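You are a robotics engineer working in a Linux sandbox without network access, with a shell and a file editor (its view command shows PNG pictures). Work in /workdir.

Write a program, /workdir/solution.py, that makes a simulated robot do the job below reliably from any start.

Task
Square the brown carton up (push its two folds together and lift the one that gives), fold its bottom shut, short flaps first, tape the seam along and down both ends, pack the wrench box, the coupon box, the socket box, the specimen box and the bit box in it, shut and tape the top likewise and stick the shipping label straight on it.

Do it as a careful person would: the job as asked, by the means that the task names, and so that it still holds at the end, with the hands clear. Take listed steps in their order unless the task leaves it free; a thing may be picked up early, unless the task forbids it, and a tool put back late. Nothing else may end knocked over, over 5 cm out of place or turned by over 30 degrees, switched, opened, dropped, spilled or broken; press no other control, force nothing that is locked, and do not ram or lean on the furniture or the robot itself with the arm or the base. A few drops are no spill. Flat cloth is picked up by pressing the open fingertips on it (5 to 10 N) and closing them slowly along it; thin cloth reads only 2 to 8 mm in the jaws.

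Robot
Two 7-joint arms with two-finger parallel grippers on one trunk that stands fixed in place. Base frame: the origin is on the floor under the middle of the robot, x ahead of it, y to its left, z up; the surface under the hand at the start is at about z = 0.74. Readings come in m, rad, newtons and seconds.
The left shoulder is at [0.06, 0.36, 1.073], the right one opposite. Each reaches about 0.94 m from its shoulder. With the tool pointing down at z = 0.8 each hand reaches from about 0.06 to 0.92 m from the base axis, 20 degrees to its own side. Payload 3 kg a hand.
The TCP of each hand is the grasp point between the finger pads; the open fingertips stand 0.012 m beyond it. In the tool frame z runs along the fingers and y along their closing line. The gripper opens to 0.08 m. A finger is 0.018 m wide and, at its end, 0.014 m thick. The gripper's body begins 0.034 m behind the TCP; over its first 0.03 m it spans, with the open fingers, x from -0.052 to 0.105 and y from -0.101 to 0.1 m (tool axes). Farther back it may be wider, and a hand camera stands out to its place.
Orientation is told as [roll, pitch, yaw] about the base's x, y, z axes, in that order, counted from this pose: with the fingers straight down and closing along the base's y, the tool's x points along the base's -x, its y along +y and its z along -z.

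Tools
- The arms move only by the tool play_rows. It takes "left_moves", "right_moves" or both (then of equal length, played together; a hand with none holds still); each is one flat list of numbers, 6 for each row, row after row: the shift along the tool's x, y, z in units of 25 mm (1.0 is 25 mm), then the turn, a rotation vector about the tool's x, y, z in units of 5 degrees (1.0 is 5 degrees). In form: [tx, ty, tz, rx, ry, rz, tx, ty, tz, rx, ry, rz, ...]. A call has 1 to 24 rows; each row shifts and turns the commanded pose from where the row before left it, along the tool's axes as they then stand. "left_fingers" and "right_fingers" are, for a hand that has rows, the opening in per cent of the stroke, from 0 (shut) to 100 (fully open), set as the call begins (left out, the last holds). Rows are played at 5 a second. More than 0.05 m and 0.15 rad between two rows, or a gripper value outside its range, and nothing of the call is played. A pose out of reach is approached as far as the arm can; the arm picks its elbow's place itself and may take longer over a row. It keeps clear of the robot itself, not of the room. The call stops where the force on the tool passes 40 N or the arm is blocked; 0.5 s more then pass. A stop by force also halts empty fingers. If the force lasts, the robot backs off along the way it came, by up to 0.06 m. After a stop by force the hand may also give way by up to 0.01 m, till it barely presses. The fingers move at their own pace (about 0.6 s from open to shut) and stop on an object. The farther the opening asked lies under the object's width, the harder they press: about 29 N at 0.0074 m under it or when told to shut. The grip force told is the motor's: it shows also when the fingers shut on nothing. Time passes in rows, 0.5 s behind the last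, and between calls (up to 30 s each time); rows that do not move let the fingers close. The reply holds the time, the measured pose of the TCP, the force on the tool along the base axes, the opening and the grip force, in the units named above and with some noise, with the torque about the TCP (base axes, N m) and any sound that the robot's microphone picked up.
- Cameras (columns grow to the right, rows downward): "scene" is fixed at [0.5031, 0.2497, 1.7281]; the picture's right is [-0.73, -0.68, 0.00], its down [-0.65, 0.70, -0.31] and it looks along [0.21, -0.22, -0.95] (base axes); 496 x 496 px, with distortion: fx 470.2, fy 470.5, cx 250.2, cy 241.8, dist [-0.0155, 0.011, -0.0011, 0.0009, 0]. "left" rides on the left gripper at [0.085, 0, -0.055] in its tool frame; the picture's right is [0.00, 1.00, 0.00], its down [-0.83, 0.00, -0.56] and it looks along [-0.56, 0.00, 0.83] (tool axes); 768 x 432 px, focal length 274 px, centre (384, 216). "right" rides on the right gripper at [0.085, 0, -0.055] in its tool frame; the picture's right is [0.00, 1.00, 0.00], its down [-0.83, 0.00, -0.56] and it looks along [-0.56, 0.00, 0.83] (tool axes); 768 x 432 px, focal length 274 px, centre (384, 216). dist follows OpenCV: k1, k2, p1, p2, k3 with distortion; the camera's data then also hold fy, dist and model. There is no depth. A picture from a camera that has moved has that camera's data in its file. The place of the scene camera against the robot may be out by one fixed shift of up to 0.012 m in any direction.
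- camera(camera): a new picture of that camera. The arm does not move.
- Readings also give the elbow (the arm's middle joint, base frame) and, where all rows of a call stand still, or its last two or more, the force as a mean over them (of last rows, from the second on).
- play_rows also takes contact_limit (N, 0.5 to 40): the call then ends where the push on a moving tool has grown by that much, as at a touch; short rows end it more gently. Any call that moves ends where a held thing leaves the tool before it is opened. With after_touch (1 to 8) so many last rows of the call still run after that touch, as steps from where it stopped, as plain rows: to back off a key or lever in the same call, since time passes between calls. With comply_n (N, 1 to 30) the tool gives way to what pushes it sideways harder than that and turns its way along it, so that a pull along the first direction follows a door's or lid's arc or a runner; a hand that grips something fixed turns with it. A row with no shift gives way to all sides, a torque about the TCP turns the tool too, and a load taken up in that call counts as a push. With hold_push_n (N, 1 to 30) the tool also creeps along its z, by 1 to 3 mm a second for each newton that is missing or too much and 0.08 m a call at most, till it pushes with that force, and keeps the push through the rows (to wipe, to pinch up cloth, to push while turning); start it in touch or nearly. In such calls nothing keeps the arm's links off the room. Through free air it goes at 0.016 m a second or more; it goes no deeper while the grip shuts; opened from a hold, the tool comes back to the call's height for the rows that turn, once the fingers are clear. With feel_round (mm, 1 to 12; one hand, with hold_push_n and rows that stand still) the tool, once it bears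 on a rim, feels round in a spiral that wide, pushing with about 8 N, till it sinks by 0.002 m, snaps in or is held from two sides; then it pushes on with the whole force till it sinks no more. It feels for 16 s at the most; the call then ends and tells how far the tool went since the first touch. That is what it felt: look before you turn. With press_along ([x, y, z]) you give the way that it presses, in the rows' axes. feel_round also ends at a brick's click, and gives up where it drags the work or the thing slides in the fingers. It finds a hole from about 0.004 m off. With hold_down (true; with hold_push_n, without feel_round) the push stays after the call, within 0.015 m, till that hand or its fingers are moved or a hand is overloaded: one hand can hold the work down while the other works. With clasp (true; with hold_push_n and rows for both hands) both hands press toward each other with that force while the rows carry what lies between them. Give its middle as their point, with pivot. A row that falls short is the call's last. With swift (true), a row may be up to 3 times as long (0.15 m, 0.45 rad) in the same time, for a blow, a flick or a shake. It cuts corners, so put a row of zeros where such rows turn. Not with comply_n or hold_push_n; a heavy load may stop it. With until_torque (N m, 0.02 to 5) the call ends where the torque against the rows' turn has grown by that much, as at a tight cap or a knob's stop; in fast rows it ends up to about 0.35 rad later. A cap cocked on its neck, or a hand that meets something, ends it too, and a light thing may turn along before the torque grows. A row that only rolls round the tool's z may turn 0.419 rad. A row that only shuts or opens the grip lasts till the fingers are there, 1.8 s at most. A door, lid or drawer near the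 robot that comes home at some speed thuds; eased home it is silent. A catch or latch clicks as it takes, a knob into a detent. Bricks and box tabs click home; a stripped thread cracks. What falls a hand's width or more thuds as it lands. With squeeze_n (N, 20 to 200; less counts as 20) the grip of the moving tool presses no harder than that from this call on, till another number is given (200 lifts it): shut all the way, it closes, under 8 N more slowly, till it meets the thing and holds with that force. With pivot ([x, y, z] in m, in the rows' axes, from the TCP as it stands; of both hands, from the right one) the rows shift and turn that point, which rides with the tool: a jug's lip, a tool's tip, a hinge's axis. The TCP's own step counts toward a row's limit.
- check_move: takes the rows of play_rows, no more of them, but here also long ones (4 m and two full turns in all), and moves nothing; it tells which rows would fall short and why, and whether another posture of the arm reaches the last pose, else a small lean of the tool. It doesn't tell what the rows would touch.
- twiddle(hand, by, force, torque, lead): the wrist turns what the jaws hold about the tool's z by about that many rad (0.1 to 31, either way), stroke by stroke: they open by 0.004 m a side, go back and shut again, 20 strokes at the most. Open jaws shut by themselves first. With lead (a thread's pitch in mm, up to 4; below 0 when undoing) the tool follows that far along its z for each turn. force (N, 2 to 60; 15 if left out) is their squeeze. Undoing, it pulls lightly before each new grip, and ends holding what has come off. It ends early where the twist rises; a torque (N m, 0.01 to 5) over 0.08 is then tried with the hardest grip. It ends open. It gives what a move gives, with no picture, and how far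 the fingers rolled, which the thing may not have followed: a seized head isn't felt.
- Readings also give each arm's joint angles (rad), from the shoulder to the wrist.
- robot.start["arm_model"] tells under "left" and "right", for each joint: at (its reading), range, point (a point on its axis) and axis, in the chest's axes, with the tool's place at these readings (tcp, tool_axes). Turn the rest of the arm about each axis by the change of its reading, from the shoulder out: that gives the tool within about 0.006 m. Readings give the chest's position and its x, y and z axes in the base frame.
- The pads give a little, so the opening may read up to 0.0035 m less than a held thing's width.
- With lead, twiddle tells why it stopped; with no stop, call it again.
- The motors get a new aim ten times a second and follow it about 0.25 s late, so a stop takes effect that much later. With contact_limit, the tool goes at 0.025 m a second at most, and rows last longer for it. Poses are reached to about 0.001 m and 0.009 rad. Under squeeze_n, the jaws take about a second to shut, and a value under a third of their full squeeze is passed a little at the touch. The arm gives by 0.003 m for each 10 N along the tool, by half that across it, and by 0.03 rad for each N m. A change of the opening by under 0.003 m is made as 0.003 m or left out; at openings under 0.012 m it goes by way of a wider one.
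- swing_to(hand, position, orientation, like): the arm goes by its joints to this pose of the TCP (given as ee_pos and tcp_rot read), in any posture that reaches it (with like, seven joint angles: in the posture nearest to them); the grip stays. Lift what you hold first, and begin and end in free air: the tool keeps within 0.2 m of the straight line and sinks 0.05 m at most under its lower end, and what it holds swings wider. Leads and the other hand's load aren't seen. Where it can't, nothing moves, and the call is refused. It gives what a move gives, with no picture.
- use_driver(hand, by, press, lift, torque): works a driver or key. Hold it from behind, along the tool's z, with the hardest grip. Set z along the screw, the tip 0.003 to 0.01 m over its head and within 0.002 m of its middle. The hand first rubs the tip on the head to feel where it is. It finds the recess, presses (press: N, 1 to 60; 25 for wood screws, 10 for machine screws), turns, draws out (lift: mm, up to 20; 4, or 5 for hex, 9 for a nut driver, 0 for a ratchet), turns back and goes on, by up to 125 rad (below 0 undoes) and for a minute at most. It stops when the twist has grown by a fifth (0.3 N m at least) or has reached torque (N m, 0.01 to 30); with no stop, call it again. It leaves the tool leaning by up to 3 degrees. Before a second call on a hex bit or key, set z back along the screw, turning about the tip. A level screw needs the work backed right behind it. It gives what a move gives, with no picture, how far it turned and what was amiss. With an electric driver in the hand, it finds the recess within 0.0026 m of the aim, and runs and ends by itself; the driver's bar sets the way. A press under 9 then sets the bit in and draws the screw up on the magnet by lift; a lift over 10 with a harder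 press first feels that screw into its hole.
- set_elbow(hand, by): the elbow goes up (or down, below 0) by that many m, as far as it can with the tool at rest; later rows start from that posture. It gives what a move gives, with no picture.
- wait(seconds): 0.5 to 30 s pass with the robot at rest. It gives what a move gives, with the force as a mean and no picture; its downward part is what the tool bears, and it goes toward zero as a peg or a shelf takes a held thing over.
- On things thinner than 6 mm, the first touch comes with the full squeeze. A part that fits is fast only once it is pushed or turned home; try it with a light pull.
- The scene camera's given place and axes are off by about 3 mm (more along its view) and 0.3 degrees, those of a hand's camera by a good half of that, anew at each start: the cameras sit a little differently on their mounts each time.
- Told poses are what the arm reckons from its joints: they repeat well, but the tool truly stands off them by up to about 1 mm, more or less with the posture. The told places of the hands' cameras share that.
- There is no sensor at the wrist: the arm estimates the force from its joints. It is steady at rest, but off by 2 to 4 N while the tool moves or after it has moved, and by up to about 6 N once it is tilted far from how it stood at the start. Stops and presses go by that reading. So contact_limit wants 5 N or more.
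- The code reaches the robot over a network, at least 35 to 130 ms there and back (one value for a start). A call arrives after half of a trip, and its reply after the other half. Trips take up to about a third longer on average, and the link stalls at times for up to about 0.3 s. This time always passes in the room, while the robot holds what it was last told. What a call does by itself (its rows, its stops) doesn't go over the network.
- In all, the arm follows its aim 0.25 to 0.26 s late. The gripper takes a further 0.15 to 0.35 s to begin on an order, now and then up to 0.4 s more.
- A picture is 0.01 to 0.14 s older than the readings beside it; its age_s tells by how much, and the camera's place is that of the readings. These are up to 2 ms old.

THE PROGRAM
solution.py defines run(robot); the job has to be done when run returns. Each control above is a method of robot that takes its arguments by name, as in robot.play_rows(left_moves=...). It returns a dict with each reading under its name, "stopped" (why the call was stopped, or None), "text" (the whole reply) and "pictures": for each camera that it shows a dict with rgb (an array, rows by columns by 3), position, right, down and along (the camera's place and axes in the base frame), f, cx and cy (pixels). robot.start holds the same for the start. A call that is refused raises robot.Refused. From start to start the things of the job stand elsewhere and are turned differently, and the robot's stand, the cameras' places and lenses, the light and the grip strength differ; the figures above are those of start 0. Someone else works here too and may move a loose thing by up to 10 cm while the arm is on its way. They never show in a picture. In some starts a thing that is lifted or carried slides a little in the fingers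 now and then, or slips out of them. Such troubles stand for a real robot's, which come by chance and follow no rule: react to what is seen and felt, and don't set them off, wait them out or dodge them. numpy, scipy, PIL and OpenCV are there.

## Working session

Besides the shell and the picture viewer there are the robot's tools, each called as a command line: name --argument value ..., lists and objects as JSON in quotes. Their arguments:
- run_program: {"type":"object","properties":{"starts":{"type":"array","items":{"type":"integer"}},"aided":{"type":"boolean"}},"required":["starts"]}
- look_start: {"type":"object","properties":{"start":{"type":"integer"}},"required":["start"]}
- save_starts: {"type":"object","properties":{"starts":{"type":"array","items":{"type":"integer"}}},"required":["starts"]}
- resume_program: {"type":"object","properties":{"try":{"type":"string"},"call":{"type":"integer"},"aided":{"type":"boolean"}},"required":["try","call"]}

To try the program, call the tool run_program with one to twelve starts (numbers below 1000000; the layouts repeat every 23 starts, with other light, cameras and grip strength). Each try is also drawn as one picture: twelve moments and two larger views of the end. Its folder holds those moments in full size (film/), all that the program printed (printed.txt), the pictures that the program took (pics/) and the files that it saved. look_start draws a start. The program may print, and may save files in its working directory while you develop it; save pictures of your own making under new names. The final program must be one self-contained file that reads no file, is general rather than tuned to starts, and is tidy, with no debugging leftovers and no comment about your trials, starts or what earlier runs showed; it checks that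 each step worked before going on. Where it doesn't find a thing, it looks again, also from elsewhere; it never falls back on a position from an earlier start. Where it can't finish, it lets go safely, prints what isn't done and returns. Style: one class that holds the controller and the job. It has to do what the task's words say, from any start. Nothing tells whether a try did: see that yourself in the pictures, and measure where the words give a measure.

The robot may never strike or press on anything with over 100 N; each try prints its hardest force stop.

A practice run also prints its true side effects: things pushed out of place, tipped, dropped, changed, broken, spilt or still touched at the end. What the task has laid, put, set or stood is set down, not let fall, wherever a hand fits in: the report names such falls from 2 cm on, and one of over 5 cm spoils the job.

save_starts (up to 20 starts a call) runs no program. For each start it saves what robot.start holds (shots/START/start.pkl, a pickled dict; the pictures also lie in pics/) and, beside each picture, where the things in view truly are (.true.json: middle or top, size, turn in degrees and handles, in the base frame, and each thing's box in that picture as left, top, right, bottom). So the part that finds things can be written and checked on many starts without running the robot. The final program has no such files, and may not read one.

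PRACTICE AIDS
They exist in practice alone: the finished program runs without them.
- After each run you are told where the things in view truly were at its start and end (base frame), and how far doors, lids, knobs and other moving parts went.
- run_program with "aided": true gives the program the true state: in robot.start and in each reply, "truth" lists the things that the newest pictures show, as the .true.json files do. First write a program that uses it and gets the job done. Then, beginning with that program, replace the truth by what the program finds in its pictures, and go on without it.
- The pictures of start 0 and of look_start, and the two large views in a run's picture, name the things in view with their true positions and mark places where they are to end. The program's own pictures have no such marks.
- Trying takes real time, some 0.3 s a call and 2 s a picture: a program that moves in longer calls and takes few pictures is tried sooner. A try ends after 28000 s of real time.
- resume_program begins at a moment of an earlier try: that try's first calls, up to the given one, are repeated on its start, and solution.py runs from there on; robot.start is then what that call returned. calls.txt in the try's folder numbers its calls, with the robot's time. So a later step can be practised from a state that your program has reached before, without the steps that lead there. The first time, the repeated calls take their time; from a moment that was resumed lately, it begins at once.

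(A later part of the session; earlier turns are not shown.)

```bash
cd /workdir; wc -l src/*.py solution.py; cat build.sh; cat src/a_geom.py src/a_shapes.py
```

```text
   166 src/a_geom.py
   263 src/a_shapes.py
   178 src/b_motion.py
   135 src/c_vision.py
   887 src/d_job.py
   120 src/z_dev.py
  1749 solution.py
  3498 total
#!/bin/bash
set -e
# build.sh [truth|assist|free] ; without an argument the clean program
cd /workdir/src; cat a_geom.py a_shapes.py b_motion.py c_vision.py d_job.py > ../solution.py
if [ -n "$1" ]; then sed "s/MODE='truth'/MODE='$1'/" z_dev.py >> ../solution.py; fi
if [ -n "$2" ]; then cat /workdir/$2 >> ../solution.py; fi
python3 -m py_compile ../solution.py
"""Squares up a flat carton, packs it, tapes it and labels it with two arms.

Poses are 4 x 4 matrices in the base frame; lengths are in metres, angles in
degrees. Two-handed moves are planned for the left hand in the carton's frame
and mirrored for the right.
"""
import itertools

import cv2
import numpy as np
from scipy.spatial.transform import Rotation

LEFT, RIGHT = "left", "right"
HANDS = (LEFT, RIGHT)
X, Y, Z = np.eye(3)
MIRROR = np.diag([1.0, -1.0, 1.0, 1.0])


def shift(x=0.0, y=0.0, z=0.0):
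    pose = np.eye(4)
    pose[:3, 3] = x, y, z
    return pose


def turn(axis, angle):
    pose = np.eye(4)
    pose[:3, :3] = Rotation.from_rotvec(axis * np.radians(angle)).as_matrix()
    return pose


def aim(z, x):
    """The orientation with these z and x axes."""
    pose = np.eye(4)
    pose[:3, :3] = np.column_stack([x, np.cross(z, x), z])
    return pose


def place(x, y, yaw):
    """The frame of a thing on the table; its origin is at floor height."""
    return shift(x, y) @ turn(Z, yaw)


def mirror(pose):
    return MIRROR @ pose @ MIRROR


def apply(pose, points):
    return np.asarray(points) @ pose[:3, :3].T + pose[:3, 3]


def yaw_of(pose):
    return np.degrees(np.arctan2(pose[1, 0], pose[0, 0]))


def sin_cos(angle):
    return np.sin(np.radians(angle)), np.cos(np.radians(angle))


def difference(a, b):
    """The shift (base axes) and the rotation vector (a's axes) from a to b."""
    return b[:3, 3] - a[:3, 3], Rotation.from_matrix(a[:3, :3].T @ b[:3, :3]).as_rotvec()


def apart(a, b):
    """The distance and the angle between two poses."""
    step, twist = difference(a, b)
    return np.linalg.norm(step), np.degrees(np.linalg.norm(twist))


def near(a, b, distance, angle):
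    return bool(np.all(np.less_equal(apart(a, b), (distance, angle))))


def between(a, b, part):
    step, twist = difference(a, b)
    pose = shift(*step * part) @ a
    pose[:3, :3] = a[:3, :3] @ Rotation.from_rotvec(twist * part).as_matrix()
    return pose


def sweep(start, end, step=6.0):
    """Evenly spaced angles after start, up to end."""
    return np.linspace(start, end, int(abs(end - start) / step) + 2)[1:]


def patch(frame, xs, ys, z):
    """Points that cover a level rectangle."""
    grid = [np.linspace(low, high, int((high - low) / 0.006) + 2) for low, high in (xs, ys)]
    return apply(frame, [(x, y, z) for x, y in itertools.product(*grid)])


def room(frame, blocks, points):
    """The least distance from the points to blocks given by their corners in a frame."""
    local = apply(np.linalg.inv(frame), points)
    least = np.inf
    for low, high in blocks:
        out = np.maximum(np.subtract(low, local), np.subtract(local, high))
        signed = np.linalg.norm(np.maximum(out, 0), axis=1) + np.minimum(out.max(axis=1), 0)
        least = min(least, signed.min(initial=np.inf))
    return least


# The hand, named after the side that its camera is on when it points down.
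CAMERA_BEHIND = aim(-Z, -X)
CAMERA_OUTSIDE = aim(-Z, Y)
OVERLOOK = shift(0.58, 0.24, 1.03) @ turn(Y, -10) @ CAMERA_BEHIND
BESIDE = shift(0.68, 0.21) @ CAMERA_OUTSIDE
TIP, FINGER_HALF, FINGER_THICK, OPEN = 0.012, 0.009, 0.014, 0.08
TIP_EDGES = [(-FINGER_HALF, 0, TIP), (FINGER_HALF, 0, TIP)]
ELBOW_UP, ELBOW_STRAIGHT = [0.0, 0.0, 0.0, 2.0, 0.0, 1.2, 0.0], 0.47
SHOULDER = {LEFT: np.array([0.06, 0.36, 1.073]), RIGHT: np.array([0.06, -0.36, 1.073])}

# The carton: half sizes between the creases and over the board, and the heights
# of its upper face when it stands on its open top flaps and on its shut bottom.
TABLE = 0.74
BOARD, SLOT = 0.0035, 0.003
HALF_L, HALF_W, FLAP = 0.105, 0.075, 0.075
OUTER_L, OUTER_W, HALF_TUBE = HALF_L + BOARD, HALF_W + BOARD, 0.123
LEFT_FOLD, RIGHT_FOLD = HALF_L, -HALF_L - 2 * HALF_W
BOTTOM_FACE, TOP_FACE = 0.9155, 0.8425
WORKPLACE = place(0.672, -0.065, 0)

# The tape gun's frame is at its roller, with x pointing away from the handle.
GUN_HEIGHT, ROLLER, ROLL, HUB, ROLL_TOP = 0.769, 0.012, 0.053, 0.036, 0.7935
ROLL_AT, HANDLE_Y, HANDLE_ENDS = (-0.103, 0.059), 0.0316, (-0.293, -0.163)
GUN_GRIP = shift(-0.172, HANDLE_Y, GUN_HEIGHT) @ CAMERA_BEHIND
GUN_LEVEL = shift(0.62, -0.44, 0.95) @ CAMERA_BEHIND
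HANDLE_WIDTH, HALF_TAPE = 0.019, 0.024
GUN_END, ON_TOP, FAR_LEAN = OUTER_L + ROLLER, ROLLER - 0.003, -11
PLATE = ((-0.178, 0.018), (-0.178, 0.069), (-0.077, 0.07),
         (0.005, 0.003), (0, -0.008), (-0.062, 0.011))

# The ways in which a fallen gun can rest, as its poses in a frame under its roll. In the
# last two it stands upside down on its roll.
PLATE_DOWN, PLATE_UP, UPRIGHT = range(3)
GUN_RESTS = [
    shift(z=z) @ turn(Y, pitch) @ turn(X, roll) @ np.linalg.inv(shift(*ROLL_AT, GUN_HEIGHT))
    for z, pitch, roll in ((0.769, 0, 0), (0.769, -2.5, 180), (0.8, -8.7, 68),
                           (0.794, -21.5, -90), (0.794, -11, -90))]
ROLL_RIM, PLATE_RIM = (ROLL_AT[0], 0.09, GUN_HEIGHT), (-0.04, 0.016, 0.758)
IN_THE_CLEAR = place(0.65, -0.46, 0)
LOOKOUTS = [
    shift(x, y, z) @ turn(Z, yaw) @ CAMERA_BEHIND
    for x, y, z, yaw in ((0.56, -0.4, 1.08, 0), (0.58, -0.62, 0.96, 45), (0.76, -0.32, 1.02, 70))]

# The label's frame is at its middle, with x pointing into the feeder.
LABEL_HEIGHT, LABEL_HALF, LABEL_FREE = 0.815, (0.05, 0.032), 0.0333
LABEL_DEPTH, LABEL_PITCH = 0.013, 54
LABEL_PINCH = turn(Y, LABEL_PITCH) @ aim(X, -Y) @ shift(z=-TIP)

# Colours against the table's wood, as logarithms: brightness, red over green, blue over
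# green, then how far the first and the other two may stray.
RED, GREEN = (-0.55, 0.62, 0.17, 1.0, 0.35), (-0.15, -0.53, -0.05, 0.9, 0.25)
BLUE, YELLOW = (-0.35, -0.48, 0.65, 0.9, 0.28), (0.1, -0.02, -0.52, 0.6, 0.25)
WHITE, DARK = (0.4, -0.15, 0.25, 0.4, 0.15), (-0.9, -0.2, 0.35, 0.7, 0.25)
ORANGE = (-0.3, 0.22, -0.45, 0.8, 0.17)

# Each box: its size, its colour and where it is let go in the carton (along, to which
# side, on what height).
BOXES = {
    "wrench": ((0.15, 0.036, 0.022), GREEN, (0.02, -1, 0.747)),
    "coupon": ((0.09, 0.04, 0.024), BLUE, (-0.047, 1, 0.747)),
    "socket": ((0.08, 0.052, 0.032), RED, (0.048, 1, 0.747)),
    "specimen": ((0.072, 0.04, 0.03), YELLOW, (-0.014, -1, 0.769)),
    "bit": ((0.06, 0.045, 0.028), WHITE, (0.035, 1, 0.779)),
}

# Shapes are lists of rectangles, each a corner and two sides; a line has one side only.


def cuboid(low, high):
    sides = np.diag(np.subtract(high, low))
    return [(low + sides[i] * end, sides[i - 1], sides[i - 2]) for i in range(3) for end in (0, 1)]


def line(start, end):
    return start, end - start, np.zeros(3)


def level(xs, ys, z):
    return [(np.array([xs[0], ys[0], z]), X * (xs[1] - xs[0]), Y * (ys[1] - ys[0]))]


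def polygon(corners, z):
    points = np.array([(x, y, z) for x, y in corners])
    return [line(*ends) for ends in zip(points, np.roll(points, 1, axis=0))]


def circle(centre, radius, z):
    return polygon(centre + radius * np.transpose(sin_cos(np.arange(0, 360, 15))), z)


def moved(pose, shape):
    return [(apply(pose, corner), pose[:3, :3] @ u, pose[:3, :3] @ v) for corner, u, v in shape]


def flat_shape():
    """The four upper flaps of the flat carton, with the layer under them at the folds."""
    slot = np.array([0, LEFT_FOLD - 2 * HALF_W, 0.7525])
    shape = []
    for fold, wall in (((0, LEFT_FOLD, 0.7475), 0.0445), ((0, RIGHT_FOLD, 0.7525), 0.048)):
        inset = np.copysign(SLOT, fold[1]) * Y
        for out in (X, -X):
            corner = fold - inset + wall * out
            shape += [(corner, FLAP * out, slot - fold + 2 * inset),
                      (corner, FLAP * out, (TABLE - fold[2]) * Z)]
    return shape


def lying_shape(lean):
    """The tube on its side, with its upright walls leaning to the right by that much."""
    sin, cos = sin_cos(lean)
    corner = np.array([0, -HALF_L - BOARD / 2, TABLE])
    width, wall = (2 * HALF_L + BOARD) * Y, (2 * HALF_W + BOARD) * (Z * cos - Y * sin)
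    return [(start - half * X, 2 * half * X, side) for start, side, half in (
        (corner, width, HALF_TUBE), (corner + wall, width, HALF_TUBE),
        (corner, wall, HALF_TUBE - BOARD), (corner + width, wall, HALF_TUBE - BOARD))]


def carton_shape(face, short, long):
    """The standing carton, its pairs of short and long upper flaps folded inward by these angles."""
    shape = []
    for yaw, angles, out, half, z in ((0, short, HALF_L, HALF_W, face - 0.008),
                                      (90, long, HALF_W, HALF_L, face - 0.0045)):
        wall = np.array([BOARD / 2, -half, TABLE]), 2 * half * Y, (z - TABLE) * Z
        flap = np.array([BOARD / 2, SLOT - half, 0]), 2 * (half - SLOT) * Y, FLAP * Z
        for end, angle in zip((0, 180), np.broadcast_to(angles, 2)):
            side = turn(Z, yaw + end) @ shift(out)
            shape += moved(side, [wall]) + moved(side @ shift(z=z) @ turn(Y, -angle), [flap])
    return shape


def taped_shape(face):
    x, y = HALF_L + 0.001, HALF_W + 0.001
    return (cuboid((-x, -y, TABLE), (x, y, face - 0.003))
            + level((-HALF_L, HALF_L), (-HALF_TAPE, HALF_TAPE), face - 0.0025))


def box_shape(size, inset=0.0):
    x, y = np.array(size[:2]) / 2 - inset
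    return cuboid((-x, -y, TABLE + inset), (x, y, TABLE + size[2]))


def handle_shape(inset=0.0):
    return cuboid(np.add((HANDLE_ENDS[0], HANDLE_Y - HANDLE_WIDTH / 2, 0.753), inset),
                  np.subtract((HANDLE_ENDS[1], HANDLE_Y + HANDLE_WIDTH / 2, 0.785), inset))


def fallen_gun_shape(rest, eye):
    """The edges and the paints that show from the eye when the gun rests that way."""
    def upper(lines):
        return [part for part in moved(pose, lines) if part[0][2] > level_of_roll - 0.01]

    pose = GUN_RESTS[rest]
    level_of_roll = apply(pose, (*ROLL_AT, GUN_HEIGHT))[2]
    edges, red = moved(pose, handle_shape()), moved(pose, handle_shape(0.004))
    edges += upper(circle(ROLL_AT, ROLL, 2 * GUN_HEIGHT - ROLL_TOP) + polygon(PLATE, TABLE + 0.001))
    tape = upper(circle(ROLL_AT, ROLL, GUN_HEIGHT) + circle((0, 0), ROLLER, GUN_HEIGHT))
    if apply(np.linalg.inv(pose), eye)[2] > ROLL_TOP + 0.03:
        edges += moved(pose, circle(ROLL_AT, ROLL, ROLL_TOP) + circle(ROLL_AT, HUB, ROLL_TOP))
        red += moved(pose, circle(ROLL_AT, HUB - 0.008, ROLL_TOP))
        tape += moved(pose, circle(ROLL_AT, 0.045, ROLL_TOP))
    else:
        edges += upper(circle(ROLL_AT, ROLL, ROLL_TOP))
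    return edges, [(red, RED), (tape, ORANGE)]


def label_shape(z, inset=0.0):
    x, y = np.subtract(LABEL_HALF, inset)
    return level((-x, x), (-y, y), z)


def outline(shape, eye):
    """Points on the shape's edges that can be seen from the eye, and the edges' directions."""
    rows = []
    for corner, u, v in shape:
        for start, side in ((corner, u), (corner + v, u), (corner, v), (corner + u, v)):
            length, ray = np.linalg.norm(side), start + side / 2 - eye
            count = int(np.ceil(np.linalg.norm(np.cross(side, ray)) / (ray @ ray) / 0.03))
            rows += [(*start + side * (i + 0.5) / count, *side / length) for i in range(count)]
    rows = np.array(rows)
    rows = rows[np.unique(rows[:, :3].round(4), axis=0, return_index=True)[1]]
    rays = rows[:, :3] - eye
    seen = np.ones(len(rows), bool)
    for corner, u, v in shape:
        normal = np.cross(u, v)
        part = (corner - eye) @ normal / (rays @ normal + 1e-15)
        hit = eye + part[:, None] * rays - corner
        inside = [np.abs(hit @ side - side @ side / 2) < side @ side * 0.499 for side in (u, v)]
        seen &= ~((part > 0) & (part < 0.995) & inside[0] & inside[1])
    return rows[seen, :3], rows[seen, 3:]


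# Pictures

WAYS = 16


def project(view, points):
    local = (points - view["eye"]) @ view["axes"]
    return view["centre"] + view["f"] * local[..., :2] / np.maximum(local[..., 2:], 1e-3)


def sample(view, image, points):
    """The image's values at those of the points that are in view."""
    u, v = pixels_of(view, points)
    return image[v, u][view["free"][v, u] > 0]


def pixels_of(view, points):
    last = np.array(view["free"].shape[::-1]) - 1
    return np.moveaxis(np.rint(np.clip(project(view, points), 0, last)).astype(int), -1, 0)


def blanked(view, bodies):
    """The view without the pixels that these bodies, each given by its corners, cover."""
    free = view["free"].copy()
    for corners in bodies:
        if np.all((corners - view["eye"]) @ view["axes"][:, 2] > 0.01):
            cv2.fillConvexPoly(free, cv2.convexHull(project(view, corners).astype(np.int32)), 0)
    return {**view, "free": free}


def make_view(picture, hand, gap):
    """A hand's picture with its camera, its edges and the pixels free of fingers."""
    image = np.log(np.ascontiguousarray(picture["rgb"], np.float32) + 12)
    mix = np.float32([[0, 1, 0], [1, -1, -1], [0, 0, 1]])
    view = {"eye": np.array(picture["position"]), "f": picture["f"],
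            "centre": np.array([picture["cx"], picture["cy"]]),
            "axes": np.column_stack([picture[axis] for axis in ("right", "down", "along")]),
            "edges": edge_maps(image), "colours": cv2.GaussianBlur(image, (0, 0), 0.7) @ mix,
            "free": np.pad(np.ones(np.subtract(image.shape[:2], 6), np.uint8), 3)}
    profile = ((-0.002, 0.014), (0.017, 0.014), (0.004, -0.02), (0.03, -0.03))
    fingers = [[(x, side * (gap / 2 + out), z) for x in (-0.011, 0.011) for out, z in profile]
               for side in (-1, 1)]
    return blanked(view, apply(hand, fingers))


def handle_marks(view):
    """The pixel row where the red handle in the hand ends, and its width near the camera."""
    u = int(view["centre"][0])
    strip = view["colours"][-75:-12, u - 14:u + 15].mean(axis=1) * (0.5, 1, 1)
    end = np.linalg.norm(strip[2:] - strip[:-2], axis=1).argmax()
    red = view["colours"][10:60, u - 130:u + 130, 1:].sum(axis=2) > 0.25
    return np.array([end, np.median(red.sum(axis=1))])


def likeness(view, colour):
    """How like the colour (0 to 255) each pixel is; shade counts for little."""
    wood = sample(view, view["colours"], patch(np.eye(4), (0.55, 0.95), (-0.55, 0.45), TABLE))
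    misfit = (view["colours"] - np.median(wood, axis=0) - colour[:3]) / np.take(colour, (3, 4, 4))
    return (255 * np.exp(-(misfit ** 2).sum(axis=2))).astype(np.uint8)


def edge_maps(image):
    """For each direction, how clearly (0 to 255) a straight edge runs that way through each pixel."""
    slope_x, slope_y = (cv2.Sobel(image, -1, dx, 1 - dx, scale=0.125) for dx in (1, 0))
    u, v = np.meshgrid(*[np.arange(-7, 8)] * 2)
    maps = []
    for way in range(WAYS):
        sin, cos = sin_cos(180 * way / WAYS)
        stroke = np.exp(-(u * cos + v * sin) ** 2 / 40 - (v * cos - u * sin) ** 2 / 1.2)
        slope = slope_y * float(cos) - slope_x * float(sin)
        across = cv2.filter2D(slope, -1, stroke / stroke.sum())
        strength = np.sqrt(cv2.transform(across ** 2, np.full((1, 3), 1 / 3)))
        maps.append(np.maximum(strength - cv2.GaussianBlur(strength, (0, 0), 4), 0))
    maps = np.maximum(np.array(maps) - np.median(np.max(maps, axis=0)), 0)
    strongest = cv2.dilate(maps.max(axis=0), np.ones((7, 7), np.uint8))
    maps = 255 * maps / (strongest + 0.004)
    return np.array([cv2.GaussianBlur(way, (0, 0), 1.7) for way in maps], np.uint8)


def support(view, maps, points, directions, places):
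    """For each place (x, y, yaw in radians), the maps' sum at the points and how many are in view."""
    def placed(local):
        turned = (local[:, 0] + 1j * local[:, 1]) * np.exp(1j * places[:, 2:])
        return np.stack(np.broadcast_arrays(turned.real + places[:, :1], turned.imag + places[:, 1:2],
                                            local[:, 2]), axis=-1)

    points, way = placed(points), 0
    if len(maps) > 1:
        run = project(view, points + 0.002 * (placed(directions) - placed(0 * directions)))
        run -= project(view, points)
        way = np.rint(np.arctan2(run[..., 1], run[..., 0]) * WAYS / np.pi).astype(int) % WAYS
    u, v = pixels_of(view, points)
    free = view["free"][v, u]
    return (maps[way, v, u] * free).sum(axis=1) / 255, free.sum(axis=1)


def fit(shape, views, guess, span, turn_span, paints=()):
    """The place near the guess where a shape best matches the views, and how well (0 to 1).

    The matches are those of the shape's edges and of each paint, which is a shape whose
    edges lie in a colour, and that colour.
    """
    parts = [shape] + [part for part, _ in paints]
    evidence = [[view["edges"]] + [likeness(view, colour)[None] for _, colour in paints]
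                for view in views]
    step = np.clip(span / 10, 0.002, 0.008)
    unit = np.array([1, 1, 1 / max(np.hypot(*corner[:2]) for corner, _, _ in shape)])
    reach = np.ceil(np.array([span, span, np.radians(turn_span)]) / (step * unit)).astype(int)
    grid = np.array(list(itertools.product(*(range(-n, n + 1) for n in reach))))
    places = np.array([*guess[:2, 3], np.radians(yaw_of(guess))]) + grid * step * unit
    around = np.array(list(itertools.product((-1, 0, 1), repeat=3)))
    while step > 0.0003:
        sums = np.zeros((2, len(parts), len(places)))
        for view, layers in zip(views, evidence):
            eye = apply(np.linalg.inv(guess), view["eye"])
            for layer, (part, maps) in enumerate(zip(parts, layers)):
                points, directions = outline(part, eye)
                slack = int(0.6 * step * view["f"] / np.linalg.norm(points.mean(axis=0) - eye))
                maps = np.array([cv2.dilate(image, np.ones((2 * slack + 1,) * 2)) for image in maps])
                for first in range(0, len(places), 1000):
                    batch = slice(first, first + 1000)
                    sums[:, layer, batch] += support(view, maps, points, directions, places[batch])
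                sums[1, layer] += 0.1 * len(points)
        matches = sums[0] / sums[1]
        order = np.argsort(-(matches.sum(axis=0) + matches[0]))[:40]
        guess = place(*places[order[0], :2], np.degrees(places[order[0], 2]))
        step /= 2
        places = np.unique((places[order, None] + around * step * unit).reshape(-1, 3).round(7), axis=0)
    return guess, matches[:, order[0]]


def find_roll(views):
    """About where the roll of a fallen tape gun is, and how orange it is there."""
    ring = circle((0, 0), 0.045, 0.78)
    frame, matches = fit(ring, views, place(0.75, -0.35, 0), 0.33, 0, [(ring, ORANGE)] * 3)
    return frame, matches[1]
```

```bash
cd /workdir; cat src/b_motion.py
```

```text
class Packer:
    """Controls the robot and does the job."""

    def __init__(self, robot):
        self.robot = robot
        self.reading = robot.start
        self.told = {hand: self.pose(hand) for hand in HANDS}
        self.carton = None
        self.gun = None
        self.gun_home = None
        self.gun_longer = 0.0
        self.label = None
        self.boxes = {}

    # Moving

    def pose(self, hand):
        pose = shift(*self.reading[hand + "_ee_pos"])
        pose[:3, :3] = Rotation.from_euler("xyz", self.reading[hand + "_tcp_rot"]).as_matrix()
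        return pose @ CAMERA_BEHIND

    def gap(self, hand):
        return self.reading[hand + "_finger_gap"]

    def holds(self, hand, width):
        return abs(self.gap(hand) + 0.0015 - width) < 0.005

    def move(self, ways, step=0.04, swing=7.5, fingers=None, settle=0, **options):
        """Lead each hand through its poses, by at most step and swing a row."""
        tracks = {hand: [self.told[hand]] for hand in ways}
        for goals in zip(*ways.values()):
            legs = [(track, track[-1], goal) for track, goal in zip(tracks.values(), goals)]
            spans = np.array([apart(start, goal) for _, start, goal in legs]) / (step, swing)
            count = max(1, int(np.ceil(spans.max() - 1e-6)))
            for track, start, goal in legs:
                track += [between(start, goal, (i + 1) / count) for i in range(count)]
        for track in tracks.values():
            track += [track[-1]] * settle
        rows = len(next(iter(tracks.values()))) - 1
        for first in range(0, rows, 24):
            self.play({hand: track[first:first + 25] for hand, track in tracks.items()},
                      fingers, options)

    def play(self, tracks, fingers, options, tries=3):
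        call = dict(options)
        for hand, track in tracks.items():
            rows = []
            for start, goal in zip(track, track[1:]):
                step, twist = difference(start, goal)
                rows += [*(step @ start[:3, :3] / 0.025), *(np.degrees(twist) / 5)]
            call[hand + "_moves"] = [float(value) for value in rows]
            if fingers is not None:
                call[hand + "_fingers"] = float(np.clip(100 * fingers / OPEN, 0, 100))
        try:
            self.reading = self.robot.play_rows(**call)
        except self.robot.Refused:
            self.wait(0.5)
            self.told.update({hand: self.pose(hand) for hand in tracks})
            if tries == 1:
                raise
            left_off = np.argmin(sum(
                np.array([apart(self.told[hand], pose) for pose in track[1:]]) @ (1, 0.005)
                for hand, track in tracks.items()))
            rest = {hand: [self.told[hand], *track[1 + left_off:]] for hand, track in tracks.items()}
            self.play(rest, fingers, options, tries - 1)
            return
        stopped = self.reading["stopped"]
        for hand, track in tracks.items():
            cut_short = stopped or f"{hand} hand out of reach" in self.reading["text"]
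            self.told[hand] = self.pose(hand) if cut_short else track[-1]
        if stopped:
            raise RuntimeError(f"the move was stopped: {stopped}")
        for hand, track in tracks.items():
            if not near(self.told[hand], track[-1], 0.004, 3):
                joints = self.reading[hand + "_joint angles"]
                if joints[3] < ELBOW_STRAIGHT:
                    self.unwind(hand, [*joints[:3], 2 * ELBOW_STRAIGHT, *joints[4:]])
                raise RuntimeError(f"the {hand} hand fell short of its pose")

    def go(self, hand, *poses, **options):
        self.move({hand: poses}, **options)

    def go_by(self, hand, x, y, z, **options):
        self.go(hand, shift(x, y, z) @ self.told[hand], **options)

    def go_both(self, frame, poses, **options):
        self.move({LEFT: [frame @ pose for pose in poses],
                   RIGHT: [frame @ mirror(pose) for pose in poses]}, **options)

    def spread(self, out, up):
        self.move({LEFT: [shift(0, out, up) @ self.told[LEFT]],
                   RIGHT: [shift(0, -out, up) @ self.told[RIGHT]]})

    def unwind(self, hand, joints):
        """Bring an arm that is wound up or bent past straight to a posture like this one."""
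        self.reading = self.robot.swing_to(hand=hand, position=list(self.reading[hand + "_ee_pos"]),
                                           orientation=list(self.reading[hand + "_tcp_rot"]),
                                           like=joints)
        self.told[hand] = self.pose(hand)

    def touch(self, hand, pose):
        """Go slowly toward the pose till the hand presses on something; tell whether it does."""
        try:
            self.go(hand, pose, step=0.002, settle=1, contact_limit=10)
        except RuntimeError:
            if not self.reading["stopped"]:
                raise
        return bool(self.reading["stopped"])

    def set_fingers(self, hand, gap):
        self.go_by(hand, 0, 0, 0, fingers=gap, settle=3)

    def wait(self, seconds):
        self.reading = self.robot.wait(seconds=seconds)

    def withdraw(self, hand):
        """Open the fingers a little, draw the hand back along them and raise it."""
        if self.told[hand][2, 3] < 0.98:
            self.set_fingers(hand, self.gap(hand) + 0.015)
            self.go(hand, self.told[hand] @ shift(z=-0.05), step=0.015)
            self.go_by(hand, 0, 0, max(1.0 - self.told[hand][2, 3], 0))

    def attempt(self, action, *arguments):
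        """Tell whether the action went through without trouble."""
        try:
            action(*arguments)
        except (RuntimeError, self.robot.Refused) as trouble:
            print(f"Trouble in {action.__name__}: {trouble}")
            return False
        return True

    @staticmethod
    def within_reach(hand, pose):
        wrist = apply(pose, (0, 0, -0.2104)) - SHOULDER[hand]
        along = wrist @ pose[:3, 2]
        return np.hypot(np.sqrt(wrist @ wrist - along ** 2) - 0.088, along) < 0.703

    def reachable(self, hand, pose):
        """The pose, drawn toward the shoulder as far as the arm needs."""
        inward = SHOULDER[hand] - pose[:3, 3]
        for _ in range(30):
            if not self.within_reach(hand, pose):
                pose = shift(*0.01 * inward[:2]) @ pose
        return pose

    @staticmethod
    def hand_room(pose, gap, points):
        """How near the hand comes to the points."""
        blocks = [((-0.026, -0.101, -0.11), (0.026, 0.101, -0.034)),
                  ((-0.052, -0.03, -0.082), (0.11, 0.03, -0.045)),
                  ((-0.045, -0.045, -0.3), (0.045, 0.045, -0.11))]
        for side in (-1, 1):
            for thick, low, high in ((FINGER_THICK, -0.008, TIP), (0.025, -0.034, -0.008)):
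                inner, outer = sorted((side * gap / 2, side * (gap / 2 + thick)))
                blocks.append(((-FINGER_HALF, inner, low), (FINGER_HALF, outer, high)))
        return room(pose, blocks, points)

    @staticmethod
    def leaning(tilt):
        """The left hand pointing down and inward, its camera outside."""
        return turn(X, -tilt) @ CAMERA_OUTSIDE

    @staticmethod
    def on_flap(hinge, out, angle, radius, hand, tips, press=0.0, inside=False):
        """The pose in which the tips bear on a flap that is folded inward by the angle."""
        sin, cos = sin_cos(angle)
        normal, along = out * cos + Z * sin, Z * cos - out * sin
        if inside:
            normal = -normal
        tips = apply(hand, tips)
        clear = (0 if inside else BOARD) - press - (tips @ normal).min()
        return shift(*hinge + normal * clear + along * (radius - (tips @ along).mean())) @ hand

    def on_long_flap(self, face, angle, radius, tilt, press=0.0, inside=False):
        hinge = np.array([0, HALF_W, face - BOARD])
        return self.on_flap(hinge, Y, angle, radius, self.leaning(tilt), TIP_EDGES, press, inside)
```

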